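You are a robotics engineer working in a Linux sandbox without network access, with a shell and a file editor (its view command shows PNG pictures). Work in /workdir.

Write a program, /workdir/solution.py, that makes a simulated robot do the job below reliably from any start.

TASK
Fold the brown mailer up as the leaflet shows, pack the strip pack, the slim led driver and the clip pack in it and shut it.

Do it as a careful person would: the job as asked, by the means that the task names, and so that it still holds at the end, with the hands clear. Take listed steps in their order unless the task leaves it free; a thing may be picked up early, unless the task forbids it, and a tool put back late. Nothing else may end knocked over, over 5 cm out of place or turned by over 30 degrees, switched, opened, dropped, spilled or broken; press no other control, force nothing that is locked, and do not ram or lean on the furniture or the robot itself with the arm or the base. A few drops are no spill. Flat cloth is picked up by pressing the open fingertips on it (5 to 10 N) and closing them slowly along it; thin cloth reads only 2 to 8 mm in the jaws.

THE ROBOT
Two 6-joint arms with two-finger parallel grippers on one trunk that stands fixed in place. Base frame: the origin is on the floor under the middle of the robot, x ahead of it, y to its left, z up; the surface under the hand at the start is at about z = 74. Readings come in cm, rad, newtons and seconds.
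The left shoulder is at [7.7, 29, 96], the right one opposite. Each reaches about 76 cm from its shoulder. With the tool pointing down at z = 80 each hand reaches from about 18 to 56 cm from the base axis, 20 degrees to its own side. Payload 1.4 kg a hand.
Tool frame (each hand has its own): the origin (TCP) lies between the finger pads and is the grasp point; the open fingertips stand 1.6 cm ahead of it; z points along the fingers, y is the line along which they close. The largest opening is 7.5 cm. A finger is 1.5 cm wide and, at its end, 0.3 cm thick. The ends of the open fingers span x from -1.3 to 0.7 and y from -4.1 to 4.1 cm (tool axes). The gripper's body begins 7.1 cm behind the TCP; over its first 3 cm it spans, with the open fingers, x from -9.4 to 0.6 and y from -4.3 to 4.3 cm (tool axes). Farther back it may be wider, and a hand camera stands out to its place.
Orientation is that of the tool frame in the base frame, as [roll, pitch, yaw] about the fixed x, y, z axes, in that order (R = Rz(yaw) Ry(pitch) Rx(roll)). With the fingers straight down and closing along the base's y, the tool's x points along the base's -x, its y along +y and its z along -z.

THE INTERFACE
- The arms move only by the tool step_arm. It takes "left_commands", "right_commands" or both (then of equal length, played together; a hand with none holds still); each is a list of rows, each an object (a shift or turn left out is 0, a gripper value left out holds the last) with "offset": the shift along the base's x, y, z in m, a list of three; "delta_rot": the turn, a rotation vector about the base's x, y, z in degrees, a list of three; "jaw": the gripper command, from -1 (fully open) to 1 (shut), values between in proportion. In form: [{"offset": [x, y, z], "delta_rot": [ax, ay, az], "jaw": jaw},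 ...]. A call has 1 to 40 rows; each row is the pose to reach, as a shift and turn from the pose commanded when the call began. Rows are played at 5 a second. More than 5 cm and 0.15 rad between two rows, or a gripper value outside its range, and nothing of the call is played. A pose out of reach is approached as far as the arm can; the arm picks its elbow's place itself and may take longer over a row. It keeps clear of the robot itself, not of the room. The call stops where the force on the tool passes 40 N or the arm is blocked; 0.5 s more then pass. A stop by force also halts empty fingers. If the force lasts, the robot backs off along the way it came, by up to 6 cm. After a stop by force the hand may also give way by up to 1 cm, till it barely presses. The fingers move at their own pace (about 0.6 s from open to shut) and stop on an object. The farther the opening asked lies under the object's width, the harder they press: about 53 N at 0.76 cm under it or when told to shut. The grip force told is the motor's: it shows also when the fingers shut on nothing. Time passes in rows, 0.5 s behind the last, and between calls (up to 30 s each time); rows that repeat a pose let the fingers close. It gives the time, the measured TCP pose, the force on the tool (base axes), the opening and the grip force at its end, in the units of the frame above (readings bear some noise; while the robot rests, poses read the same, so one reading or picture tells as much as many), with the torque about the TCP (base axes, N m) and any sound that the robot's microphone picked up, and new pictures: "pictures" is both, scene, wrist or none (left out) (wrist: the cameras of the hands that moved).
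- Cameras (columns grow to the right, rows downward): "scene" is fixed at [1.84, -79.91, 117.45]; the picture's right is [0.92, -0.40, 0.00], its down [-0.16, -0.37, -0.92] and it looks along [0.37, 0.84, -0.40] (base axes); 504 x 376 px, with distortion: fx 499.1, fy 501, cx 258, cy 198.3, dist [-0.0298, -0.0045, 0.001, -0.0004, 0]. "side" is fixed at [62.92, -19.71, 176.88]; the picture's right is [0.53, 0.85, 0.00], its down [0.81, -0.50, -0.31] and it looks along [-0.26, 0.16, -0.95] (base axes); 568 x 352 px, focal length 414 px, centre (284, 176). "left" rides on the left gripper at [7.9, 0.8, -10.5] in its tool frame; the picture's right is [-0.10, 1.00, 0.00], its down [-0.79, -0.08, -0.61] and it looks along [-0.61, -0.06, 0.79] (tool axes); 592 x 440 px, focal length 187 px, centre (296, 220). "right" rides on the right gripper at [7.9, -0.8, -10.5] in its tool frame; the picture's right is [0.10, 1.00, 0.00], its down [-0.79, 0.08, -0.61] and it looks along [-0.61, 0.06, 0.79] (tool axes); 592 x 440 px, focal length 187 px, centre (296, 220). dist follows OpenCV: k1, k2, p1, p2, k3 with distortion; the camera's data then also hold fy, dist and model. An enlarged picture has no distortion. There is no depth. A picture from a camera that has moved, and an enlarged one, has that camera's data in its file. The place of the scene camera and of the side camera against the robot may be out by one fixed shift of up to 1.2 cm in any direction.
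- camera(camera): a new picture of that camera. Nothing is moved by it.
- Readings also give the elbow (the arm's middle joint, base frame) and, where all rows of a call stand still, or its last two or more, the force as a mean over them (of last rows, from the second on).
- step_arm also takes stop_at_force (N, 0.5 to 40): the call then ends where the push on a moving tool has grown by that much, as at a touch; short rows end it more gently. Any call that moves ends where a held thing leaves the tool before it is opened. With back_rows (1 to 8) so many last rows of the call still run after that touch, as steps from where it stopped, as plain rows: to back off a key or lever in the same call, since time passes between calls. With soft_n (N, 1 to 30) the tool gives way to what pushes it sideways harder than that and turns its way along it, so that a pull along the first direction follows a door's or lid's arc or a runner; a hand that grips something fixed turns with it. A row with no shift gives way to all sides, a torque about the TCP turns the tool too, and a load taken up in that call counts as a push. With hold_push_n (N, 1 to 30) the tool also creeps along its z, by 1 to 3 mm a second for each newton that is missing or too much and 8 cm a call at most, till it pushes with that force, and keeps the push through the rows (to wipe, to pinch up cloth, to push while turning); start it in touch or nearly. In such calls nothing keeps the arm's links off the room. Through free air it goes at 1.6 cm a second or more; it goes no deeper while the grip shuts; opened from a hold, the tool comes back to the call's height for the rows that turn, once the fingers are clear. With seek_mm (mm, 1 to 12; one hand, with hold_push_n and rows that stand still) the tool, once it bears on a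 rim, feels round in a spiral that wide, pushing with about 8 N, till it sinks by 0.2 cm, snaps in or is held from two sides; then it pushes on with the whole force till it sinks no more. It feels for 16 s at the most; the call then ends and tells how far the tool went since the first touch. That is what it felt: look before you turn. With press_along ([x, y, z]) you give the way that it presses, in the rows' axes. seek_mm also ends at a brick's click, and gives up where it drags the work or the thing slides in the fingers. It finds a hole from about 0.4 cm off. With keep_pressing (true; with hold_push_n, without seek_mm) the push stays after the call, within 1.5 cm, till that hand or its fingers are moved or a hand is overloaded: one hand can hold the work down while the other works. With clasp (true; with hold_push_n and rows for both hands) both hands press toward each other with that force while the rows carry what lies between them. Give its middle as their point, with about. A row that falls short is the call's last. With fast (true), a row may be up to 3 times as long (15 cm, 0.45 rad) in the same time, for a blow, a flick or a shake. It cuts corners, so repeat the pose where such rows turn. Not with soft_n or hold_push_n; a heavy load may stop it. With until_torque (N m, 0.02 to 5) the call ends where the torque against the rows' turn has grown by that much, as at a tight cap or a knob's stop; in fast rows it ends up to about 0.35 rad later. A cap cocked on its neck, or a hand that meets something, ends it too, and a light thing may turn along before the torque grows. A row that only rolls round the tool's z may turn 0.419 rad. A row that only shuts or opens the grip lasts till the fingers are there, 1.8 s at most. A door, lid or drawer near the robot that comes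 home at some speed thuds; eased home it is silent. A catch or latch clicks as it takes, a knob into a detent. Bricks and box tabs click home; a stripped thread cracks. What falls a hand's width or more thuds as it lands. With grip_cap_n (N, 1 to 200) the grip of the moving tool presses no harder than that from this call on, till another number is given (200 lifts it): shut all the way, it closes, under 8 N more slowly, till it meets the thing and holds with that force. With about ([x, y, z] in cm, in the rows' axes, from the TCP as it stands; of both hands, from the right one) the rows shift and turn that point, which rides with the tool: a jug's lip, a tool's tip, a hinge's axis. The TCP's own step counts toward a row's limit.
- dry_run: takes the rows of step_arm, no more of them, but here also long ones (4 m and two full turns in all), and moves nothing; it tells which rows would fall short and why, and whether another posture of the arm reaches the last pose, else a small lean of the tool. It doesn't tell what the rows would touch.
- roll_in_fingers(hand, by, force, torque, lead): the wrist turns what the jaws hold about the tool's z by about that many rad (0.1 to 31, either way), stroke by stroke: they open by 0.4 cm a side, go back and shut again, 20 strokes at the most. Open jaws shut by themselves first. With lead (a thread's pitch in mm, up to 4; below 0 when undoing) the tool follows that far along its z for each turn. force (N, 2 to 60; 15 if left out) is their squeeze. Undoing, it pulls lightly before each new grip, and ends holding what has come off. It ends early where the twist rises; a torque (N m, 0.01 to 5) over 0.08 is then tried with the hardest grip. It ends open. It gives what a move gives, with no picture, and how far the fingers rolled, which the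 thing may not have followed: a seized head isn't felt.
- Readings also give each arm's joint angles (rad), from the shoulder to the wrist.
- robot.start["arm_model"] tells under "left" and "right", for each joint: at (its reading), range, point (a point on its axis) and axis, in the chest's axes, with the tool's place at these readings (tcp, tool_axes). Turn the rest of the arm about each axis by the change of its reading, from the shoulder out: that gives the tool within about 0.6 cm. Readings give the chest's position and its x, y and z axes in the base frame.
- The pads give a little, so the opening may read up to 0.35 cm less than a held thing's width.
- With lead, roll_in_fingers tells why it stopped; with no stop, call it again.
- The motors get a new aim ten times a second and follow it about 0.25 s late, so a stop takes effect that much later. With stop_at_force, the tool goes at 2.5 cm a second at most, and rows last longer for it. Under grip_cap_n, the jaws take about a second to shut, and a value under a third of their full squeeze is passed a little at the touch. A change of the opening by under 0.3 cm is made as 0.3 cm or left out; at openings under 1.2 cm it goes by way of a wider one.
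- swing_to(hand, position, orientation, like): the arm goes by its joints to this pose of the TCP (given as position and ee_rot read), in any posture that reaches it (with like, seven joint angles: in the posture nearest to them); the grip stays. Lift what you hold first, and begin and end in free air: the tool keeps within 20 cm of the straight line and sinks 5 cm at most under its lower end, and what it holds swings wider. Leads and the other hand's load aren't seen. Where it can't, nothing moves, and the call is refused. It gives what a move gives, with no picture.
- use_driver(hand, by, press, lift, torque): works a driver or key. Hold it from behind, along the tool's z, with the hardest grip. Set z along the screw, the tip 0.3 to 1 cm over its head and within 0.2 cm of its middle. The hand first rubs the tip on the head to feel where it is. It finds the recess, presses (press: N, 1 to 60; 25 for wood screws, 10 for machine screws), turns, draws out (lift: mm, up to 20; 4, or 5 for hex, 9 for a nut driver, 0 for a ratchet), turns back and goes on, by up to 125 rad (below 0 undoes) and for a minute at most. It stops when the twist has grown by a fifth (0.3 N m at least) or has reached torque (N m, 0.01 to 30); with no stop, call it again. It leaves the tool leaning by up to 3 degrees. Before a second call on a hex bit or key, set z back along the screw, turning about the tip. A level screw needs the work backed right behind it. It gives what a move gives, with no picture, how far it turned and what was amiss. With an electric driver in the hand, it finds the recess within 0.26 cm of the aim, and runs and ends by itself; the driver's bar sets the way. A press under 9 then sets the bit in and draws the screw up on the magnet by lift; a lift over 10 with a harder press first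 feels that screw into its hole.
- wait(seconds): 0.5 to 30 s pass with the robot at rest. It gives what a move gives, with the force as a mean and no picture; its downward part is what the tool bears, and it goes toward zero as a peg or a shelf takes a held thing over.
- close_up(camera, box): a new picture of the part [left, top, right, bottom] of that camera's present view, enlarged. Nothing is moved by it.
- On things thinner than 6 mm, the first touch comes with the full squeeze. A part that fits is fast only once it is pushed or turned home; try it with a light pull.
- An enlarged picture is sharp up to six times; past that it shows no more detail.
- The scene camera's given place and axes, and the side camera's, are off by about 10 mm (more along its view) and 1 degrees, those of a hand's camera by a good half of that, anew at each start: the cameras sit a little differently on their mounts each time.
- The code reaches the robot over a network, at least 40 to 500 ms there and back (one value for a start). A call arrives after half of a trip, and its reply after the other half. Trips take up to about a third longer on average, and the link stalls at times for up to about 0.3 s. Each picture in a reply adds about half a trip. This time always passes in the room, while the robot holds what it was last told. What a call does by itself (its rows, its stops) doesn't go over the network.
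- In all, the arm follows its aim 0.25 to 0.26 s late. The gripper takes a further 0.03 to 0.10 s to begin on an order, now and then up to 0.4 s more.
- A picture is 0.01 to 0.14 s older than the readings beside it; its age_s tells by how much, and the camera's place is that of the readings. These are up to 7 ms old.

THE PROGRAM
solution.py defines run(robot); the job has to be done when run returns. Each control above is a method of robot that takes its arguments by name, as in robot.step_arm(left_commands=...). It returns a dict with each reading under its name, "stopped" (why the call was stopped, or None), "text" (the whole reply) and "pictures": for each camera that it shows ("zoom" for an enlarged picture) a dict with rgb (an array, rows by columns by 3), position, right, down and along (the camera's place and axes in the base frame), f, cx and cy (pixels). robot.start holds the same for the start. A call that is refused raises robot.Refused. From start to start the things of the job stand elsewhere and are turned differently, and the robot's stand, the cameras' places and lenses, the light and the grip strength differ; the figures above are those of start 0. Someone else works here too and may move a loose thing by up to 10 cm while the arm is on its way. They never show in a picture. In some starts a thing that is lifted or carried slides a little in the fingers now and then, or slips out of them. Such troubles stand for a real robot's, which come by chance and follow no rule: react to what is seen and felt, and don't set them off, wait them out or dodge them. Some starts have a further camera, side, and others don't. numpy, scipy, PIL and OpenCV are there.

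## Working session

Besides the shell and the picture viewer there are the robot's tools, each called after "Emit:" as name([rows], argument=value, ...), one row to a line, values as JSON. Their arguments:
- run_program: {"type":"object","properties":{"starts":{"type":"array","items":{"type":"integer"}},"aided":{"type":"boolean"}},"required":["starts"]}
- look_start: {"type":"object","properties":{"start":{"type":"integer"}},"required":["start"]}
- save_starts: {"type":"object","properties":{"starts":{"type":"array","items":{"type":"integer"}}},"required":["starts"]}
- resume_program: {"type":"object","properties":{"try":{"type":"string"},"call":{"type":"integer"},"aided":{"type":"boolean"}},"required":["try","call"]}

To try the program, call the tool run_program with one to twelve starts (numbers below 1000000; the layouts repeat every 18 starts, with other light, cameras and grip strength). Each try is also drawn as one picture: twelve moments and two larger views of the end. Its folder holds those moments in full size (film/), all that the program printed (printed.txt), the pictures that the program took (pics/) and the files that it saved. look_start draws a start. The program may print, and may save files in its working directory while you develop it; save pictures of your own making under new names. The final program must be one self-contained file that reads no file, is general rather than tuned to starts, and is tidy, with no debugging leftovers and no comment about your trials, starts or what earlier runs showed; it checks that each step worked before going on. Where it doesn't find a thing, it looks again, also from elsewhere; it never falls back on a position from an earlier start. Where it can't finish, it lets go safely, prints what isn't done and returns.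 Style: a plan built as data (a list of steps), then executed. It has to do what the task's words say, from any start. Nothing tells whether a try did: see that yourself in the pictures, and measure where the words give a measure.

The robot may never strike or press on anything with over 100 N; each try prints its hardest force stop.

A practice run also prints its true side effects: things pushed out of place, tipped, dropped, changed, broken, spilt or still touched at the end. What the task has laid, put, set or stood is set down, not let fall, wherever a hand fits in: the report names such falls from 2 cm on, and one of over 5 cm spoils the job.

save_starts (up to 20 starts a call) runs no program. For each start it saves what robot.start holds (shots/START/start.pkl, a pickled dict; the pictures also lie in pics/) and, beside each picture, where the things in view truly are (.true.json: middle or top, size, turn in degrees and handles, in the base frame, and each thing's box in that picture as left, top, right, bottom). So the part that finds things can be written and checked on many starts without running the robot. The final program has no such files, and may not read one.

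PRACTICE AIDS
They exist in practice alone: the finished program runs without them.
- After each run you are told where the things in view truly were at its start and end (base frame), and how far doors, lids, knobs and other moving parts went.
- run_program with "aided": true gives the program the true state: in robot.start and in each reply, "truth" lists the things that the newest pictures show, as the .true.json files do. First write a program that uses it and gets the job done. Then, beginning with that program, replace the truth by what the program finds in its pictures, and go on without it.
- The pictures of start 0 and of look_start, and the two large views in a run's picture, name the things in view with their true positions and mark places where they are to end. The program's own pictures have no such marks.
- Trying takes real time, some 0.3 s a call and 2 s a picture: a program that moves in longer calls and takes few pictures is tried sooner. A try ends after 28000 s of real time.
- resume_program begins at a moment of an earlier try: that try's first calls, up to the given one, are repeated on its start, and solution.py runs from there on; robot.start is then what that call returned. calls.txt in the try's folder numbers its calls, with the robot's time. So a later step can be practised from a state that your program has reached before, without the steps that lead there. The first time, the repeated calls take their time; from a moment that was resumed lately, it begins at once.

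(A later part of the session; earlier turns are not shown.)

```bash
cd /workdir && ls && wc -l src/*.py && cat src/f_fold.py
```

```text
F
L
LID
P
R
S
TR
build.py
dev
pics
runs
shots
solution.py
src
start0
states
states2
sub.py
tmp
  226 src/a_geometry.py
   54 src/b_mailer.py
  321 src/c_vision.py
  183 src/d_job.py
   74 src/d_setup.py
  154 src/e_poses.py
  385 src/f_fold.py
  315 src/g_pack.py
   98 src/h_shut.py
   52 src/i_plan.py
 1862 total
# ----------------------------------------------------------------------- folding the walls

MIDDLE, WORK = flat(38, 0, 0), flat(40, 0, 0)  # where the back wall is raised, and where the box is made


def require(condition, trouble):
    if not condition:
        raise Trouble(trouble)


def carried(job, hand, goal, frame, share=1.0):
    """Where a pose gets to when the mailer is moved that share of the way to a goal in the room."""
    return job.from_room(hand, blend(job.place, goal, share) @ mirrored(hand, frame))


def raising(job, hand):
    """The way of a hand that raises the back wall by its ear, and brings the mailer to the middle."""
    return [carried(job, hand, MIDDLE, low_grip(wall, 42), share) for wall, share in (
        (15, 0), (25, 0.15), (35, 0.4), (45, 0.65), (58, 0.9), (73, 1))]


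def ear_margin(job, hand, skew, slant):
    """How well the hands reach all that it takes to get hold of a back ear in this way."""
    poses = [on_ear(0, 6.3), on_ear(28, 7.5), on_ear(22, 9, 45, skew, 3), on_ear(5, 6.8, 45, skew, 3),
             low_grip(0, 45, slant)]
    return min(job.margin(hand, poses + raising(job, hand) * (slant == 22)), job.margin(OTHER[hand], [holder(0)]))


def first_grip(job):
    """The hand that reaches its back ear best, the skew with which it pries and the slant of its grip."""
    def merit(choice):
        hand, skew, slant = choice
        margin = ear_margin(job, *choice)
        begun = job.angles[hand + ' back ear'] > 10
        return (True, begun, slant, -abs(skew), margin) if margin > 0.11 else (False, False, 0, 0, margin)

    best = max(((hand, skew, slant) for hand in SIDE for skew in (0, 12, 24, 33) for slant in (22, 10, 0)), key=merit)
    require(merit(best)[-1] > 0.02, 'no hand reaches a back ear')
    return best


def pry_ear(job, hand, force):
    """Lifts a flat ear by pushing a fingertip against its cut edge and raising it. Tells whether it met the edge."""
    def on_edge(ear, push, reach=5.56):
        axes = ear_panel('back', 0, ear)[:3, :3]
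        return job.pushing(hand, shifted(on_ear(ear, reach), felt), axes @ [0, -push, min(2, ear / 8)], tip)

    tip, felt = finger(1, 4), np.zeros(3)
    job.move(hand, [shifted(on_ear(0, 6.7), height * UP) for height in (3, 0.6)], 4, step=1, hold=1)
    job.bear_down(hand, on_ear(0, 6.7), 4)
    felt[2] = apply(job.at(hand), tip)[2] - 0.08
    job.move(hand, [on_edge(0, 0, 6.7), on_edge(0, 0, 4.9), on_edge(0, force, 5.2)], step=0.4, hold=1)
    beyond = EAR_V + 5.56 - apply(job.at(hand), tip)[1]
    if beyond < 1.4:
        felt[1] = -beyond
        job.move(hand, [on_edge(ear, force) for ear in range(5, 51, 5)], step=0.4, hold=1)
    job.move(hand, [on_edge(35, 0), on_edge(28, 0, 7.5)], step=0.8)
    return beyond < 1.4


def scoop_ear(job, hand, skew, slant, low):
    """Slips the lower finger under a lifted ear at the angle low, and grips the ear."""
    stages = ((15, 7.5, 5.5), (low, 6.8, 5.5), (1.2 * low, 4.8, 5.5), (25, 4.6, 4.5), (43, 4.4, 3), (43, 2.4, 3))
    job.move(hand, [on_ear(angle, reach, 45, skew, width) for angle, reach, width in stages],
             [width for *_, width in stages], step=1)
    job.move(hand, low_grip(0, 45, slant), 1.2)
    if job.grip(hand, low_grip(0, 45, slant)):
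        return True
    job.let_go(hand, 3)
    return False


def take_back_ear(job):
    """One hand holds the blank down, the other gets a back ear between its fingers. Gives that hand and its slant."""
    def still_in_place(shift):
        before = job.place
        job.look({ear: ((2, 18, 34), 5)}, shift)
        return np.linalg.norm((job.place - before)[:3, 3]) < 2.5 and ear_margin(job, hand, skew, slant) > 0.02

    for force, low in product((8, 9, 10, 11), (5, 2.5, 0)):
        hand, skew, slant = first_grip(job)
        helper, ear, ready = OTHER[hand], hand + ' back ear', on_ear(22, 9, 45, skew, 3)
        job.move_both({hand: ready, helper: holder(10)}, {hand: 3, helper: 0}, step=4)
        if not still_in_place(2):
            continue
        job.move(helper, [holder(1.5), holder(0.7)], step=1.2, hold=1)
        lifted, taken = job.angles[ear] > 10, False
        with suppress(Trouble):
            job.bear_down(helper, holder(0), 17)
            if not lifted:
                met_edge = pry_ear(job, hand, force)
                job.move(hand, ready, 3)
                lifted = still_in_place(1) and (job.angles[ear] > 10 or not met_edge)
            taken = lifted and scoop_ear(job, hand, skew, slant, low)
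        job.move(helper, shifted(job.at(helper), 11 * UP))
        if taken:
            return hand, slant
        job.move(hand, shifted(job.at(hand), [0, 1, 2]), 3)
    raise Trouble('the back ear could not be lifted')


def draw_blank_near(job, hand, slant):
    """Draws the blank to where the hand can take its ear with the slant that it needs."""
    goal = flat(min(37, job.place[0, 3]), 3 * SIDE[hand], 14 * SIDE[hand])
    job.move(hand, [carried(job, hand, goal, low_grip(4, 45, slant), share) for share in (0, 0.5, 1)], step=1.5)
    job.place = goal
    job.move(hand, low_grip(0, 33, slant), step=1)
    job.let_go(hand, 2.5)
    job.look({hand + ' back ear': (30, 8)}, shift=2)


def raise_back_wall(job):
    """One hand raises the wall by its ear, then both take the ears from above."""
    hand, slant = take_back_ear(job)
    for _ in range(2):
        if slant < 22:
            draw_blank_near(job, hand, slant)
            hand, slant = take_back_ear(job)
    require(slant == 22, 'the blank could not be drawn near')
    helper = OTHER[hand]
    job.travel({helper: MIDDLE @ mirrored(helper, tool([-2, 22, 16], lean(-50, 18), V))}, {helper: 3}, step=4)
    job.move(hand, raising(job, hand), step=1.3, hold=1)
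    job.place = MIDDLE
    job.move(helper, backed(high_grip(70, 0), 8), step=4)
    for _ in range(3):
        job.look({'back': (71, 5), 'base': (0, 2), hand + ' back ear': (40, 5)}, shift=1.5)
        wall = job.angles['back'] - job.angles['base']
        job.move(helper, [backed(high_grip(wall, 0), 4), high_grip(wall, 0)], 3, step=1.5)
        if job.grip(helper, high_grip(wall, 0)):
            break
        job.let_go(helper)
    require(job.width(helper) < 1, 'the raised back wall could not be taken over')
    job.move(hand, low_grip(wall, 35), 3, hold=3)
    job.move(hand, backed(low_grip(wall, 30), 7), step=2)
    job.move(helper, high_grip(92, 0), step=1, hold=1)
    round_ear = shifted(high_grip(90, 0), -2.1 * U)
    for width in (6, 7, 7):
        job.move(hand, backed(round_ear, 8), width, step=2)
        job.look({'back': (89, 4), 'base': (1, 2), hand + ' back ear': (32, 6)})
        job.move(hand, round_ear, step=2)
        job.move(hand, shifted(high_grip(90, 0), -0.6 * U), 3, step=0.6)
        if job.grip(hand, high_grip(90, 0)):
            return
        job.let_go(hand, 4)
    raise Trouble('the second back ear could not be taken')


def crease_back_wall(job):
    """Bends the wall far over, so that it will stand upright by itself."""
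    def bend(stages, **options):
        job.move_both({hand: [job.pushing(hand, high_grip(wall, ear), force * panel('back', {'back': wall})[:3, 2], TCP)
                              for wall, ear, force in stages] for hand in SIDE}, step=1, **options)

    goal = flat(46.5, 0, 0)
    job.move_both({hand: carried(job, hand, goal, high_grip(92, 0)) for hand in SIDE}, step=1.5, hold=1)
    job.place = goal
    job.look({'back': (90, 4), 'base': (1, 2), 'left back ear': (0, 4), 'right back ear': (0, 4)})
    bend([(110, -15, 4), (130, -40, 5), (150, -62, 7), (164, -80, 11)], hold=12)
    bend([(150, -62, 3), (130, -40, 2), (110, -15, 1), (92, 0, 0), (90, 12, 0)], hold=1)
    require(all(0.1 < job.width(hand) < 0.8 for hand in SIDE), 'a back ear slipped out')


def raise_front_wall(job):
    """The right hand tips the blank back, the left one takes the front wall from below."""
    goal = flat(44.5, -1.5, -8)
    job.move_both({hand: carried(job, hand, goal, high_grip(88, 4)) for hand in SIDE}, step=1.5, hold=1)
    job.place = goal
    job.let_go('left', 3, 4.5)
    job.move('right', [high_grip(75, 2), high_grip(63, 0)], step=1, hold=1)
    job.move('left', tool([-2, 20, 17], lean(-80, 30), -U), 5, step=4)
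    for _ in range(3):
        job.move('left', shifted(scoop(56, -13, 8, 5), 3 * V), 5, step=4)
        job.look({'base': (10, 5), 'back': (74, 5), 'front': (job.angles['front'], 8), 'left back ear': (-4, 6)})
        job.move('left', scoop(56, -13.8, 4, 5), step=1.2)
        job.skim('left', [scoop(55, -13.5, 1.1, 5), scoop(50, -10.2, 1, 5)])
        job.move('left', [scoop(50, -9.6, 2.5, 5), scoop(50, -9.6, 2.5, 2.5), scoop(50, -8.4, 2.9, 0.3)],
                 [5, 2.5, 0.9], step=0.4)
        if job.grip('left', scoop(50, -8.4, 2.9, 0.3)):
            break
        job.let_go('left', 5)
    require(job.width('left') < 0.8, 'the front wall could not be taken')
    job.move('right', high_grip(63, 0), 3, hold=2)
    job.move('right', [backed(high_grip(63, 0), 5), shifted(backed(high_grip(63, 0), 5), [-3, 3, 6])], step=2)
    job.move('left', [shifted(clamp(wall), UP) for wall in (60, 75, 94)], step=1.2, hold=1)
    require(0.1 < job.width('left') < 0.8, 'the front wall slipped out')
    job.move('left', shifted(clamp(94), -2 * UP), step=0.25, stop_at_force=7)
    job.move('right', LOOKOUT, 0, step=4)
    job.look({'base': (0, 1), 'front': (90, 4), 'back': (78, 8), 'right back ear': (-4, 6)}, shift=1.5)


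def drag(job, hand):
    start = job.aim(hand)
    end = carried(job, hand, WORK, start)
    job.move(hand, [shifted(start, 0.4 * UP), shifted(end, 0.4 * UP), end], step=1.5, hold=1)
    job.place = WORK


def centre_mailer(job):
    """The hand on the front wall brings the mailer to where both hands can work on it."""
    drag(job, 'left')
    job.look({'base': (0, 1), 'front': (90, 3), 'back': (job.angles['back'], 3)}, shift=1.5)
    upright = clamp()
    upright[2, 3] = job.at('left')[2, 3] - 0.2
    job.settle('left', upright)
    job.look({'base': (0, 1), 'front': (90, 2), 'back': (job.angles['back'], 2)})


def fold_ear(job, hand, wall):
    """Sweeps an ear far round, so that it springs back to square."""
    def sweep(ear):
        return ear_sweep(wall, job.angles[wall], ear)[0]

    def push(ear):
        frame, way = ear_sweep(wall, job.angles[wall], ear)
        return job.pushing(hand, frame, max(0, 0.8 + 0.024 * ear) * way)

    first = min(job.angles[f'{hand} {wall} ear'], 40)
    start = sweep(first - 18)
    job.move(hand, [shifted(start, [0, 7, 6]), shifted(start, [0, 3, 0.5])], 0, step=3)
    job.move(hand, [start] + [push(ear) for ear in (*np.arange(first, 100, 15), *np.linspace(110, 165, 5))],
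             step=1.2, hold=2)
    job.move(hand, [sweep(ear) for ear in (140, 115, 90, 65)] + [shifted(sweep(65), [0, 3, 6])], step=2)


def fold_ears(job, hand):
    todo = ['back', 'front']
    for _ in range(3):
        for wall in todo:
            fold_ear(job, hand, wall)
        job.move(hand, LOOKOUT, step=4)
        job.look({'back': (job.angles['back'], 8), 'front': (90, 2),
                  f'{hand} back ear': (88, 30), f'{hand} front ear': (88, 30)})
        todo = [wall for wall in ('back', 'front') if job.angles[f'{hand} {wall} ear'] < 70]
        if not todo:
            return
    raise Trouble(f'a {hand} ear did not fold')


def change_hands(job, hand):
    """A hand takes the front wall over from the other."""
    for _ in range(3):
        job.move(hand, backed(clamp(), 7), 4, step=3)
        job.move(hand, clamp(), step=1.5)
        if job.grip(hand, clamp()):
            break
        job.let_go(hand, 4)
    require(job.width(hand) < 0.8, 'the front wall could not be taken over')
    job.let_go(OTHER[hand])
    job.settle(hand, shifted(clamp(), -0.3 * UP))
    job.move(OTHER[hand], LOOKOUT, 0, step=4)
    job.look({'front': (90, 2), 'back': (job.angles['back'], 3)})


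def hold_both_walls(job, hand):
    """Sets the back wall upright; then one grip on the overlapping ears holds both walls."""
    aim = 87
    for _ in range(4):
        if job.angles['back'] > 85:
            break
        start = behind_lid(job.angles['back'] - 8)
        job.move(hand, [shifted(backed(start, 7), [-5, 2, 1]), backed(start, 5), start], 0, step=3)
        job.move(hand, [behind_lid(80), behind_lid(aim)], step=1.2, hold=1)
        job.move(hand, [behind_lid(83), behind_lid(81), backed(behind_lid(81), 7)], step=2)
        job.move(hand, LOOKOUT, step=4)
        job.look({'back': (87, 4), 'front': (90, 2)})
        aim += min(88 - job.angles['back'], 6)
    for _ in range(3):
        job.move(hand, [shifted(BOTH_EARS, [-3, 7, 9]), shifted(BOTH_EARS, 7 * UP)], 3.5, step=3)
        job.move(hand, BOTH_EARS, step=1.5, hold=1)
        if job.grip(hand, BOTH_EARS):
            job.let_go(OTHER[hand])
            return
        job.let_go(hand, 3.5)
    raise Trouble('the ears could not be gripped')


def raise_side(job, hand):
    """The holding hand lifts the mailer a little, so that the fingers get under the flat side."""
    def under(v, height):
        return side_tool([-2.5, v, height], np.interp(v, [22, 26], [50, 36]), FINGER_END)

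    helper = OTHER[hand]
    held = job.aim(helper)
    job.move_both({helper: shifted(held, 2.8 * UP), hand: under(27, 6)}, {hand: 0}, step=3)
    job.skim(hand, [under(26, 1.2), under(22, 1.2)])
    job.move_both({helper: held, hand: roller(18, 0, 50, 0)[0]}, step=1)
    job.move(hand, [rolling(job, hand, outer, 0, 50, 0, 1.2 + outer / 60) for outer in (30, 45)], step=1.5)


def rolling(job, hand, outer, fold, tilt, width, force):
    frame, way = roller(outer, fold, tilt, width)
    return job.pushing(hand, frame, force * way, (0.3, -width / 2, 1.6))


def roll_side(job, hand):
    """Stands the outer wall up, and rolls the inner one over the ears and down."""
    job.move(hand, [rolling(job, hand, outer, 0, 50, 0, 1.2 + outer / 60) for outer in (60, 75, 90)], 0,
             step=1.5, hold=1)
    stages = [(20, 50, 2, 3.5), (40, 50, 4.4, 4)]
    stages += [(fold, roller_span(fold)[0], roller_span(fold)[1] + 0.4, 3) for fold in (60, 75, 90)]
    job.move(hand, [rolling(job, hand, 90, *stage) for stage in stages], [stage[2] for stage in stages],
             step=1, hold=1)
    folds = (105, 120, 135)
    job.move(hand, [roller(90, fold, *roller_span(fold))[0] for fold in folds],
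             [roller_span(fold)[1] for fold in folds], step=0.6, hold=2)
    job.move(hand, squeezer(15, 4.6, 1.6), 4.6, step=0.5)


def squeeze_side(job, hand):
    """Shuts the fingers low on both walls, so that the inner one's tabs ride over the floor."""
    for height, tilt in ((1, 0), (0.6, 12), (0.8, 20), (0.4, 6)):
        job.move(hand, squeezer(8, 4.2, height), 4.2, step=0.5)
        job.move(hand, [squeezer(4, 3, height), squeezer(2, 2, height), squeezer(tilt, 0.9, height)], [3, 2, 0.9], step=0.3)
        if job.grip(hand, squeezer(0, 0.9, height), 0.6, 1.3):
            return
    raise Trouble(f'the {hand} inner wall did not roll down')


def seat_side(job, hand):
    """Draws the inner wall's tabs into their slots with a light grip, then presses them home from above."""
    for v in (9.15, 9, 9.3, 9.1, 8.9):
        on_top = tool([-0.5, v, 7.7], lean(0, 20), -U)
        job.move(hand, squeezer(0, 0.9, 1), 0, hold=3, grip_cap_n=12)
        job.move(hand, shifted(job.aim(hand), -0.7 * UP), step=0.3, hold=2)
        job.move(hand, job.aim(hand), 3, hold=2, grip_cap_n=200)
        job.move(hand, astride(9), step=3)
        job.move(hand, shifted(on_top, UP), 0, hold=2)
        job.look()
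        job.move(hand, on_top, step=1)
        job.settle(hand, on_top)
        job.move(hand, shifted(job.aim(hand), -1.9 * UP), step=0.4, hold=2)
        bears = job.at(hand)[2, 3] - job.aim(hand)[2, 3] > 0.35
        job.move(hand, shifted(on_top, 1.5 * UP))
        if bears and job.heard.count('click') >= 2:
            return
        job.move(hand, astride(9), 3, hold=1)
        job.move(hand, [astride(3), squeezer(0, 0.9, 1)], step=1.5)
        job.grip(hand, squeezer(0, 0.9, 1))
    raise Trouble(f'the {hand} tabs did not click home')


def lock_side(job, hand):
    job.move(hand, LOOKOUT, 0, step=4)
    job.angles['front'] = 88
    job.look({'back': (job.angles['back'], 2)})
    raise_side(job, hand)
    job.angles.update({hand + ' top': 10, hand + ' inner': 9})
    job.look({hand + ' outer': (36, 5)})
    job.heard = ''
    roll_side(job, hand)
    squeeze_side(job, hand)
    job.angles.update({hand + ' outer': 90, hand + ' top': 90, hand + ' inner': 90})
    seat_side(job, hand)


def grip_side(job, hand):
    job.move(hand, astride(9), 3, hold=1)
    job.move(hand, astride(3))
    return job.grip(hand, astride(3), 0.6, 1.3)


def hold_locked_side(job, hand):
    require(grip_side(job, hand), 'the locked side could not be gripped')
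    job.let_go(OTHER[hand])


def centre_box(job, lookout=LOOKOUT):
    """Looks at the box from both sides, and draws it back to the middle if it has been shifted."""
    for _ in range(4):
        job.travel({hand: WORK @ mirrored(hand, lookout) for hand in SIDE}, step=4)
        job.look({'back': (90, 2), 'front': (90, 2)})
        if np.linalg.norm((job.place - WORK)[:3, 3]) < 2.2 and abs(yaw_of(job.place)) < 6:
            return
        hand = max(SIDE, key=lambda hand: job.margin(hand, [astride(3), astride(9)]))
        if grip_side(job, hand):
            drag(job, hand)
        job.let_go(hand, 3, 8)
    raise Trouble('the box could not be brought to the middle')


def let_go_of_box(job, hand):
    job.let_go(hand, 3, 8)
    centre_box(job)
```

```bash
cd /workdir && cat src/d_job.py && cat src/i_plan.py
```

```text
# ------------------------------------------------------------------------- moving the hands

OPEN = 7.5


class Job:
    """The robot's two hands, and what is known of the mailer and the things to pack."""

    def __init__(self, robot):
        self.robot, self.reading = robot, robot.start
        self.aims = {hand: self.read(hand) for hand in SIDE}
        self.arms = {hand: Arm(hand, inverse(self.read(hand)) @ View(robot.start['pictures'][hand]).pose)
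                     for hand in SIDE}
        self.place = flat(35, 0, 0)
        self.angles = dict.fromkeys(PANELS, 0.0)
        self.things, self.packed = {}, set()
        self.first_hand = 'left'
        self.heard = ''

    def call(self, control, **arguments):
        reply = getattr(self.robot, control)(**arguments)
        if 'left_position' in reply:
            self.reading = reply
        self.heard += ' '.join(re.findall('heard: (.*)', reply['text']))
        return reply

    def read(self, hand):
        axes = Rotation.from_euler('xyz', self.reading[hand + '_ee_rot']).as_matrix()
        return pose(self.reading[hand + '_position'], axes)

    def width(self, hand):
        return self.reading[hand + '_width']

    def to_room(self, hand, frame):
        return self.place @ mirrored(hand, frame)

    def from_room(self, hand, frame):
        return mirrored(hand, inverse(self.place) @ frame)

    def true(self, hand):
        return self.arms[hand].true(self.read(hand))

    def at(self, hand):
        return self.from_room(hand, self.true(hand))

    def aim(self, hand):
        return self.from_room(hand, self.arms[hand].true(self.aims[hand]))

    def margin(self, hand, poses):
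        return min(self.arms[hand].margin(self.to_room(hand, frame)) for frame in poses)

    def pushing(self, hand, frame, force, part=FINGER_END):
        """The aim that makes a part of the tool exert a force when the tool is at this pose."""
        mirror = np.array([1, SIDE[hand], 1])
        force = self.place[:3, :3] @ (mirror * force)
        return self.from_room(hand, self.arms[hand].sprung(self.to_room(hand, frame), force, mirror * part))

    def command(self, hand, frame):
        aim = self.aims[hand]
        return {'offset': ((frame[:3, 3] - aim[:3, 3]) / 100).tolist(),
                'delta_rot': np.degrees(rotation_vector(frame[:3, :3] @ aim[:3, :3].T)).tolist()}

    def play(self, rows, widths, **options):
        """Plays rows of poses as the robot reads them. Tells whether it stopped at a touch."""
        hitches = 0
        while any(rows.values()):
            commands = {}
            for hand, way in rows.items():
                commands[hand + '_commands'] = [self.command(hand, frame) for frame in way[:40]]
                for row, width in zip(commands[hand + '_commands'], widths.get(hand, [])):
                    row['jaw'] = float(np.clip(1 - 2 * width / OPEN, -1, 1))
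            reply = self.call('step_arm', **commands, **options)
            stopped = reply['stopped'] or ''
            short = re.search(r'out of reach.*?row (\d+) \((.*?short by ([\d.]+) cm and ([\d.]+) rad)', reply['text'])
            hitches += bool(stopped or short)
            if 'now the measured one' in stopped:
                count = len(next(iter(rows.values())))
                rows = {hand: rows.get(hand, [self.aims[hand]] * count) for hand in SIDE}
            self.aims.update({hand: self.read(hand) if stopped or short else way[:40][-1]
                              for hand, way in rows.items()})
            if not stopped and not short:
                done = 40
            elif 'as much as was asked' in stopped:
                return True
            elif 'left the tool' in stopped and hitches < 20:
                done = int(re.search(r'row (\d+)', stopped).group(1)) - 1
            elif not stopped and float(short.group(3)) < 2.5 and float(short.group(4)) < 0.12 and hitches < 8:
                done = int(short.group(1))
            else:
                raise Trouble(stopped or short.group(2))
            bridge, _ = self.lay_out({hand: way[done:done + 1] for hand, way in rows.items()}, 4)
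            widths = {hand: [*np.repeat(way[done:done + 1], len(bridge[hand])), *way[done + 1:]]
                      for hand, way in widths.items()}
            rows = {hand: bridge[hand] + way[done + 1:] for hand, way in rows.items()}
        return False

    def lay_out(self, ways, step):
        """Rows from the present aims through the ways' poses, and the row at which each is reached."""
        rows, last, marks = {hand: [] for hand in ways}, dict(self.aims), []
        for goals in zip(*ways.values()):
            count = 1
            for hand, goal in zip(ways, goals):
                axes = [self.arms[hand].between(last[hand], goal, share)[:3, :3] for share in np.linspace(0, 1, 7)]
                turn = 6 * max(np.linalg.norm(rotation_vector(b @ a.T)) for a, b in zip(axes, axes[1:]))
                distance = np.linalg.norm(goal[:3, 3] - last[hand][:3, 3])
                count = max(count, int(np.ceil(max(distance / step, turn / 0.12) - 1e-6)))
            for hand, goal in zip(ways, goals):
                rows[hand] += [self.arms[hand].between(last[hand], goal, (k + 1) / count) for k in range(count)]
                last[hand] = goal
            marks.append(len(rows[hand]) - 1)
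        return rows, marks

    def reaches(self, hand, way):
        """Whether the robot would follow a way of true poses in the room."""
        rows = self.lay_out({hand: [self.arms[hand].told(frame) for frame in way]}, 4)[0][hand]
        commands = [self.command(hand, frame) for frame in rows[::-1 - len(rows) // 40][::-1]]
        return 'fall short' not in self.call('dry_run', **{hand + '_commands': commands})['text']

    def travel(self, ways, widths=None, step=2.5, hold=0, **options):
        """Leads hands through true poses in the room; a width is one for all poses or one for each."""
        ways = {hand: [self.arms[hand].told(frame) for frame in np.reshape(way, (-1, 4, 4))]
                for hand, way in ways.items()}
        rows, marks = self.lay_out(ways, step)
        rows = {hand: way + way[-1:] * hold for hand, way in rows.items()}
        widths = {hand: np.interp(np.arange(len(rows[hand])), marks, np.broadcast_to(width, len(marks)))
                  for hand, width in (widths or {}).items() if width is not None}
        return self.play(rows, widths, **options)

    def move_both(self, ways, widths=None, **options):
        return self.travel({hand: self.to_room(hand, np.array(way)) for hand, way in ways.items()},
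                           widths, **options)

    def move(self, hand, way, width=None, **options):
        return self.move_both({hand: way}, {hand: width}, **options)

    def grip(self, hand, frame, low=0.1, high=0.8):
        """Shuts the fingers at a pose, anew if they stop short of a firm grip. Tells whether they hold card."""
        self.move(hand, frame, 0, step=1, hold=2)
        for _ in range(3):
            if self.reading[hand + '_grasp_force'] < 25:
                self.move(hand, frame, self.width(hand) + 0.35, hold=1)
                self.move(hand, frame, 0, hold=2)
        return low < self.width(hand) < high

    def let_go(self, hand, width=3, back=7):
        here = self.at(hand)
        self.move(hand, here, width, hold=2)
        self.move(hand, backed(here, back), step=3)

    def skim(self, hand, way):
        """Leads the fingers low over the table; a little higher if they catch on it."""
        for height in (0, 0.4, 0.8):
            if not self.move(hand, [shifted(frame, height * UP) for frame in way], step=1.2, stop_at_force=16):
                return

    def bear_down(self, hand, frame, force):
        """Aims ever lower under a pose till the hand presses that hard."""
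        free = self.reading[hand + '_force'][2]
        for depth in np.arange(0.25, 1.7, 0.2):
            self.move(hand, shifted(frame, -depth * UP), step=1, hold=1)
            if self.reading[hand + '_force'][2] > free + force:
                return

    def settle(self, hand, frame):
        """Aims beyond a pose by what the hand lags behind; the aim's height is the pose's."""
        here, aim = self.at(hand), self.aim(hand)
        position = aim[:3, 3] + frame[:3, 3] - here[:3, 3]
        position[2] = frame[2, 3]
        self.move(hand, pose(position, frame[:3, :3] @ here[:3, :3].T @ aim[:3, :3]), step=0.6, hold=1)

    def look(self, doubts=None, shift=1.0):
        """Measures the mailer's place, doubtful by shift, and the angles named: name -> (guesses, doubt)."""
        views = [self.view(hand) for hand in SIDE]
        self.place, self.angles = fit_mailer(views, self.place, self.angles, doubts or {}, shift)

    def view(self, hand):
        picture = self.call('camera', camera=hand)['pictures'][hand]
        view, arm = View(picture), self.arms[hand]
        view.pose = self.true(hand) @ arm.mount
        view.mark_gripper(self.true(hand), self.width(hand))
        return view


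# --------------------------------------------------------------------------------- the plan

def withdraw(job):
    job.move_both(dict.fromkeys(SIDE, shifted(LOOKOUT, [0, 5, 3])), dict.fromkeys(SIDE, OPEN), step=4)


PLAN = [
    ('find the blank', calibrate),
    ('find the things', find_things),
    *[(f'set the {name} aside', set_aside, name) for name in THINGS],
    ('raise the back wall', raise_back_wall),
    ('crease the back wall', crease_back_wall),
    ('raise the front wall', raise_front_wall),
    ('centre the mailer', centre_mailer),
    ('fold the right ears', fold_ears, 'right'),
    ('change hands', change_hands, 'right'),
    ('fold the left ears', fold_ears, 'left'),
    ('hold both walls', hold_both_walls, 'left'),
    ('lock the right side', lock_side, 'right'),
    ('hold the right side', hold_locked_side, 'right'),
    ('lock the left side', lock_side, 'left'),
    ('let go of the box', let_go_of_box, 'right'),
    *[(f'pack the {name}', pack, name) for name in BERTHS],
    ('make way for the wings', make_way_for_wings),
    ('hold the lid', hold_lid, 'left'),
    ('fold the tuck flap', fold_tuck, 'right'),
    ('fold the wings', fold_wings, 'right'),
    ('shut the lid', shut_lid, 'right'),
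    ('withdraw', withdraw),
]


def let_go_safely(job, hand):
    """Lowers a thing that the hand carries till it touches, then opens the hand and draws it back."""
    if job.width(hand) > 2 and job.reading[hand + '_grasp_force'] > 5:
        here = job.true(hand)
        job.travel({hand: shifted(here, (TABLE + 2 - here[2, 3]) * UP)}, stop_at_force=12)
    job.travel({hand: job.true(hand)}, {hand: min(OPEN, job.width(hand) + 2.5)}, hold=3, grip_cap_n=200)
    job.travel({hand: backed(job.true(hand), 8)}, stop_at_force=20)


def run(robot):
    job = Job(robot)
    for number, (_, step, *arguments) in enumerate(PLAN):
        try:
            step(job, *arguments)
        except (Trouble, robot.Refused) as trouble:
            print(f'Stopped, because {trouble}. Not done:', ', '.join(title for title, *_ in PLAN[number:]))
            for hand in SIDE:
                with suppress(Trouble, robot.Refused):
                    let_go_safely(job, hand)
            return
```

```bash
cd /workdir && cat src/e_poses.py src/b_mailer.py; ./F 098_start50 "hold both walls" "XXXX" 220 | cut -c1-220 | head -80
```

```text
# ----------------------------------------------------------------------- poses of the hands

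LOOKOUT = tool([-7, 15, 21], lean(-62, 38), -U)
ASIDE = shifted(LOOKOUT, 8 * V)


def finger(which, width):
    """The end of one finger, on the side of the tool's y that is given by the sign."""
    return np.array([0.08, which * width / 2, 1.6])


def ear_panel(wall, wall_angle, ear_angle):
    return panel(f'left {wall} ear', {wall: wall_angle, f'left {wall} ear': ear_angle})


def holder(height):
    """Shut fingers that hold the flat blank down."""
    return tool([8, 3, height], lean(-50, 18), V)


def on_ear(ear, reach, tilt=12, skew=0, width=4):
    """The lower of two open fingers at the back ear of the flat blank."""
    point = apply(ear_panel('back', 0, ear), [9.3, EAR_V + reach, -CARD / 2])
    return tool(point, lean(-90 - skew, tilt), heading(180 - skew), finger(1, width))


def low_grip(wall, ear, slant=22):
    """A grip on a back ear that is possible while its wall is low."""
    return ear_panel('back', wall, ear) @ tool([9, EAR_V + 2.1, 0], heading(-90 - slant), -U)


def high_grip(wall, ear):
    """A grip on a back ear that is possible once its wall is steep."""
    return ear_panel('back', wall, ear) @ tool([9.6, EAR_V + 2.1, 0], heading(-136), U)


def clamp(wall=90):
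    """A grip on the front wall over its top edge."""
    return panel('front', {'front': wall}) @ tool([-10.1, 6, 0], heading(-33), V, TCP)


def scoop(wall, u, height, width):
    """The clamp's attitude, with its lower fingertip at a given place."""
    axes = clamp(wall)[:3, :3]
    return pose([u, 5.2, height] - axes @ finger(-np.sign(axes[2, 1]), width), axes)


# By the ear's angle: azimuth and tilt of the fingers, azimuth of the camera, height on the wall.
EAR_SWEEP = {'back': {-30: (-90, 38, 200, 2.4), 20: (-90, 38, 215, 2.2), 60: (-88, 36, 242, 1.6),
                      100: (-65, 33, 250, 1.4), 135: (-54, 35, 258, 1.4), 165: (-41, 41, 258, 1.4)},
             'front': {-30: (-70, 34, 240, 2.2), 20: (-70, 34, 240, 2.0), 60: (-80, 32, 250, 1.6),
                       100: (-86, 27, 255, 1.4), 135: (-92, 27, 255, 1.4), 165: (-100, 25, 255, 1.4)}}


def ear_sweep(wall, wall_angle, ear):
    """Shut fingers behind an ear, and the way they push it."""
    table = EAR_SWEEP[wall]
    azimuth, tilt, camera, height = (np.interp(ear, list(table), column) for column in zip(*table.values()))
    frame = ear_panel(wall, wall_angle, ear)
    point = apply(frame, [(BASE_U + height) * (1 if wall == 'back' else -1), EAR_V + 4.5, -0.35])
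    return tool(point, lean(azimuth, tilt), heading(camera)), frame[:3, 2]


def behind_lid(wall):
    """Shut fingers behind the upper corner of the lid, which stands in line with the back wall."""
    return tool(apply(panel('lid', {'back': wall}), [23.2, 7.2, -0.14]), lean(-82, 62), -U, (0.7, 0, 1.6))


BOTH_EARS = tool([0.45, EAR_V, 1.2], lean(0, 35), -U)


def astride(height, u=-1, tilt=26):
    """The fingers on either side of a side wall."""
    return tool([u, 9.5, height], lean(0, tilt), -U)


def side_tool(point, tilt, part):
    """The fingers close along v and are tilted inward."""
    return tool(point, cos(26) * lean(-90, tilt) + sin(26) * U, -U, part)


def roller(outer, fold, tilt, width):
    """One finger on the inner wall, which is folded so far from the outer one; and the way it pushes."""
    frame = panel('left inner', {'left outer': outer, 'left top': fold / 2, 'left inner': fold / 2})
    return side_tool(apply(frame, [-1.5, INNER_V + 4, -0.2]), tilt, (0.3, -width / 2 - 0.05, 1.6)), frame[:3, 2]


def roller_span(fold):
    """The tilt and width that put the roller's other finger on the upright outer wall."""
    tilt = min(50, 90 - fold / 2)
    inner = apply(roller(90, fold, tilt, 0)[0], (0.3, -0.05, 1.6))
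    return tilt, min(7.4, (10.05 - inner[1]) / cos(tilt))


def squeezer(tilt, width, height):
    """The outer finger low on the outer wall."""
    return side_tool([-1.5, 10.02, height], tilt, (0.3, width / 2, 1.6))


def lid_grip(back):
    """A grip on the upright lid and its flat wing."""
    return tool(apply(panel('lid', {'back': back}), [LID_U + 8, 6.7, 0]), lean(-90, 52), UP)


def wing_roller(back, wing, gap):
    """One finger on the wing, the other a gap behind the lid: pose, width and the way it pushes."""
    angles = {'back': back, 'left wing': wing}
    frame = panel('left wing', angles)
    point = apply(frame, [LID_U + 6.3, WING_V + 4.5, -CARD / 2 - 0.22 * max(0, cos(wing))])
    rear = apply(panel('lid', angles), [LID_U + 6.3, 0, -CARD / 2])[0] + gap
    width = max(0, rear - point[0])
    return tool(point + width / 2 * U, lean(-94, 52), UP), width, frame[:3, 2]


def tuck_sweep(back, tuck):
    """Shut fingers behind the tuck flap of the upright lid, and the way they push it."""
    frame = panel('tuck', {'back': back, 'tuck': tuck})
    part = (np.interp(tuck, [60, 120], [0.65, 0.1]), 0, 1.6)
    return tool(apply(frame, [TUCK_U + 4.6, 0, -CARD / 2]), lean(-75, 45), -U, part), frame[:3, 2]


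def cross_tool(point, tilt, slant, part):
    """The fingers close along u; they are tilted toward the lid and slanted inward."""
    return tool(point, cos(slant) * lean(0, tilt) - sin(slant) * V, V, part)


def nudger(u, height, v=0):
    """Shut fingers in the box, tilted so as to pass between the front wall and the lid."""
    tilt = np.interp(u, [-1.1, 1, 2.3, 4.4], [9, 15, 20, 26])
    return cross_tool([u, v, height], tilt, 15 - 2 * min(v, 0), FINGER_END)


PEEK = cross_tool([0, -4, 10], 12, 0, FINGER_END)


def lid_cup(lid, tuck, tilt, slack):
    """One finger on the tuck flap, the other on the lid or some slack off it: pose and width."""
    angles = {'back': 90, 'lid': lid, 'tuck': tuck}
    point, top = apply(panel('tuck', angles), [TUCK_U + 4, -3, -CARD / 2]), panel('lid', angles)
    width = (apply(top, [LID_U, 0, -CARD / 2]) - point) @ top[:3, 2] / (lean(0, tilt + 90) @ top[:3, 2]) + slack
    return cross_tool(point, tilt, np.interp(lid, [0, 40], [45, 22]), finger(-1, width)), width


def lid_press(lid, tilt, width):
    """The rear finger on the lid."""
    point = apply(panel('lid', {'back': 90, 'lid': lid}), [LID_U + 7.5, -3, -CARD / 2])
    return cross_tool(point, tilt, 22, finger(1, width))


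def backstop(gap):
    """Shut fingers behind the back wall."""
    return tool([6.04 + gap, 1.5, 4], lean(-90, 62), -U, (0.65, 0, 1.6))


# ------------------------------------------------------------------------------- the mailer

CARD = 0.27  # thickness
BASE_U, BASE_V = 5.9, 9.84  # creases around the floor
EAR_V, WING_V = 9.49, 8.7
LID_U, TUCK_U = 12.66, 24.15
TOP_V, INNER_V = 16.53, 17.21


def cut_blank():
    """For each panel: its parent, a point and the axis of its crease, and its outline when flat."""
    def symmetric(half):
        return half + [(u, -v) for u, v in half[::-1]]

    ear = [(6.3, EAR_V), (6.3, 14.7), (6.65, 15.05), (10.9, 15.05), (12.25, 12.6), (12.45, EAR_V)]
    panels = {
        'base': (None, BASE_U * U, V, symmetric([(BASE_U, BASE_V), (-BASE_U, BASE_V)])),
        'front': ('base', -BASE_U * U, V, symmetric(
            [(-11.6, 0.01), (-11.73, 0.5), (-12.1, 0.9), (-12.65, 1.05), (-12.65, 9.6), (-BASE_U, 9.6)])),
        'back': ('base', BASE_U * U, -V, symmetric([(12.7, 9.6), (BASE_U, 9.6)])),
        'lid': ('back', LID_U * U, -V, symmetric([(24.2, 8.8), (LID_U, 8.8)])),
        'tuck': ('lid', TUCK_U * U, -V, symmetric(
            [(30.3, 6.1), (30.13, 6.95), (29.65, 7.65), (28.95, 8.13), (28.1, 8.3), (TUCK_U, 8.3)])),
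    }
    for hand, sign in SIDE.items():
        for name, parent, crease, outline in (
                ('front ear', 'front', EAR_V, [(-u, v) for u, v in ear]),
                ('back ear', 'back', EAR_V, ear),
                ('wing', 'lid', WING_V, [(13.05, WING_V), (13.15, 9.7), (13.55, 10.7), (14.2, 11.65),
                                         (15.15, 12.65), (16.4, 13.6), (17.9, 14.55), (21.55, 14.55),
                                         (23.55, WING_V)]),
                ('outer', 'base', BASE_V, [(6.08, BASE_V), (6.08, 16.62), (-6.08, 16.62), (-6.08, BASE_V)]),
                ('top', hand + ' outer', TOP_V, [(5.68, TOP_V), (5.66, INNER_V), (-5.66, INNER_V), (-5.68, TOP_V)]),
                ('inner', hand + ' top', INNER_V, [(5.66, INNER_V), (5.33, 23.83), (-5.33, 23.83), (-5.66, INNER_V)])):
            panels[f'{hand} {name}'] = (parent, sign * crease * V, sign * U, [(u, sign * v) for u, v in outline])
    return {name: (*rest, np.array(outline)) for name, (*rest, outline) in panels.items()}


PANELS = cut_blank()


def panel(name, angles):
    """The pose of a panel's middle plane. The angle 'base' tips the floor up about the back crease."""
    if name is None:
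        return pose(CARD / 2 * UP)
    parent, point, axis, _ = PANELS[name]
    return panel(parent, angles) @ hinge(point, axis, angles.get(name, 0))


def crease_force(angle, length, lever):
    """The force that bends a crease further."""
    return 0.047 * length * (0.42 * angle + 27) / lever


=== call 233, 414 s: hold both walls
#234 417s hold_both_walls:1273 L[15.0 7.4 15.4] lag[-0.1 0.1 0.2] F[1 1 2] w0.00 
#235 419s hold_both_walls:1274 L[7.5 7.3 17.3] lag[-0.1 0.1 -0.2] F[6 -1 -1] w0.00 back=88
#236 421s hold_both_walls:1275 L[8.5 13.5 20.1] lag[0.0 0.1 -0.4] F[-1 -1 -1] w0.00 
#237 423s hold_both_walls:1276 L[-6.9 15.0 20.9] F[3 -0 1] w0.00 
  LOOK hold_both_walls:1277 0.2s err[-0.07 0.11 0.05] back 88/88 front 88/89 
#240 426s hold_both_walls:1280 L[0.5 9.5 8.2] F[-4 2 1] w3.50 
#241 428s hold_both_walls:1281 L[0.4 9.6 1.2] F[-1 2 1] w3.50 
#242 430s hold_both_walls:1282/grip:739 L[0.4 9.6 1.1] F[-1 0 1] w0.22 Lfe=89
#243 431s hold_both_walls:1283/let_go:748 R[-6.0 4.8 2.6] F[-2 1 1] w3.02 
#244 432s hold_both_walls:1283/let_go:749 R[-6.0 8.7 8.3] lag[0.1 -0.1 -0.2] F[-0 -1 -3] w3.02 
=== call 245, 434 s: lock the right side
#246 437s lock_side:1355 R[-6.9 14.8 20.7] lag[0.1 -0.2 -0.3] F[-1 -0 -1] w0.00 
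  LOOK lock_side:1357 0.2s err[-0.07 -0.10 -0.49] back 88/88 
#249 440s raise_side:1296 L[0.3 9.6 3.7] lag[-0.2 0.2 -0.3] F[1 -0 -4] w0.22 R[-2.6 27.0 5.8] lag[-0.1 -0.0 -0.2] F[-3 -1 2] w0.00 box[-0.3 0.1 -0.5] 
#250 444s skim:754 R[-2.3 22.3 0.8] lag[0.2 0.3 -0.4] F[-2 1 2] w0.00 box[-0.2 0.7 -0.6] Router=2
#251 445s raise_side:1298 L[0.5 10.0 1.3] lag[0.1 0.6 0.1] F[1 2 2] w0.21 R[-1.3 20.8 3.1] lag[-0.0 0.0 -0.4] F[0 3 -2] w0.00 box[0.4 1.2 -0.1] Lfe=96 Router=11 Lbe=96 Rtop=9 Rinner=8 front=54
#252 447s raise_side:1299 R[-1.3 17.8 8.1] lag[0.1 -0.0 -0.3] F[1 1 -2] w0.00 box[0.3 1.1 -0.2] Router=35
  LOOK lock_side:1360 0.2s err[0.00 0.19 -0.45] Router 37/35 
#255 450s roll_side:1309 R[-1.7 9.7 11.5] lag[-0.2 -0.1 -0.4] F[0 1 -2] w0.00 box[-1.5 1.1 -9.5] Lfe=109 back=86 Router=81 Lbe=104 Rtop=7 Rinner=6
#256 454s roll_side:1313 R[-1.0 7.3 5.6] lag[0.7 -1.1 1.3] F[0 0 3] w7.03g2 box[-1.7 1.5 -11.1] Router=90 Rwing=-7 Lbe=106 Rtop=23 Rinner=57
   !! #257 step_arm ['stopped in row 8 (right hand): the held thing left the tool; the commanded pose is now the measured one']
#258 457s roll_side:1316 R[1.0 5.8 6.1] lag[2.3 -2.4 2.4] F[-4 0 14] w4.13g4 box[-1.0 3.0 -5.9] Lfe=98 Rwing=-2 Lbe=119 Rtop=12 Rinner=83
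#259 459s roll_side:1318 R[1.5 5.0 5.1] lag[2.8 -2.8 2.8] F[-8 12 29] w4.88g11 box[-0.9 3.0 -4.6] Lfe=92 Rbe=101 Lbe=121 Rtop=8 Rinner=91
   !! #260 step_arm ['stopped in row 2 (right hand): the force on the tool passed its limit at 45 N (the readings are from after the stop); the commanded pose is now the measured one']
#260 460s squeeze_side:1324 R[3.6 3.6 6.1] F[-4 6 11] w4.71g9 box[-0.3 3.8 1.6] Rbe=100 back=85 Rwing=1 Lbe=128
STOPPED lock the right side Trouble('stopped in row 2 (right hand): the force on the tool passed its limit at 45 N (the readings are from after the stop); the commanded pose is now the measured one')
final {'Linner': 0, 'Ltop': 0, 'Louter': 0, 'Lfe': 92, 'Rbe': 100, 'back': 85, 'Router': 91, 'Rwing': 1, 'lid': 0, 'Lbe': 128, 'Rtop': 9, 'tuck': 0, 'Lwing': 0, 'Rinner': 90, 'front': 54, 'Rfe': 92, 'base': 0}
```

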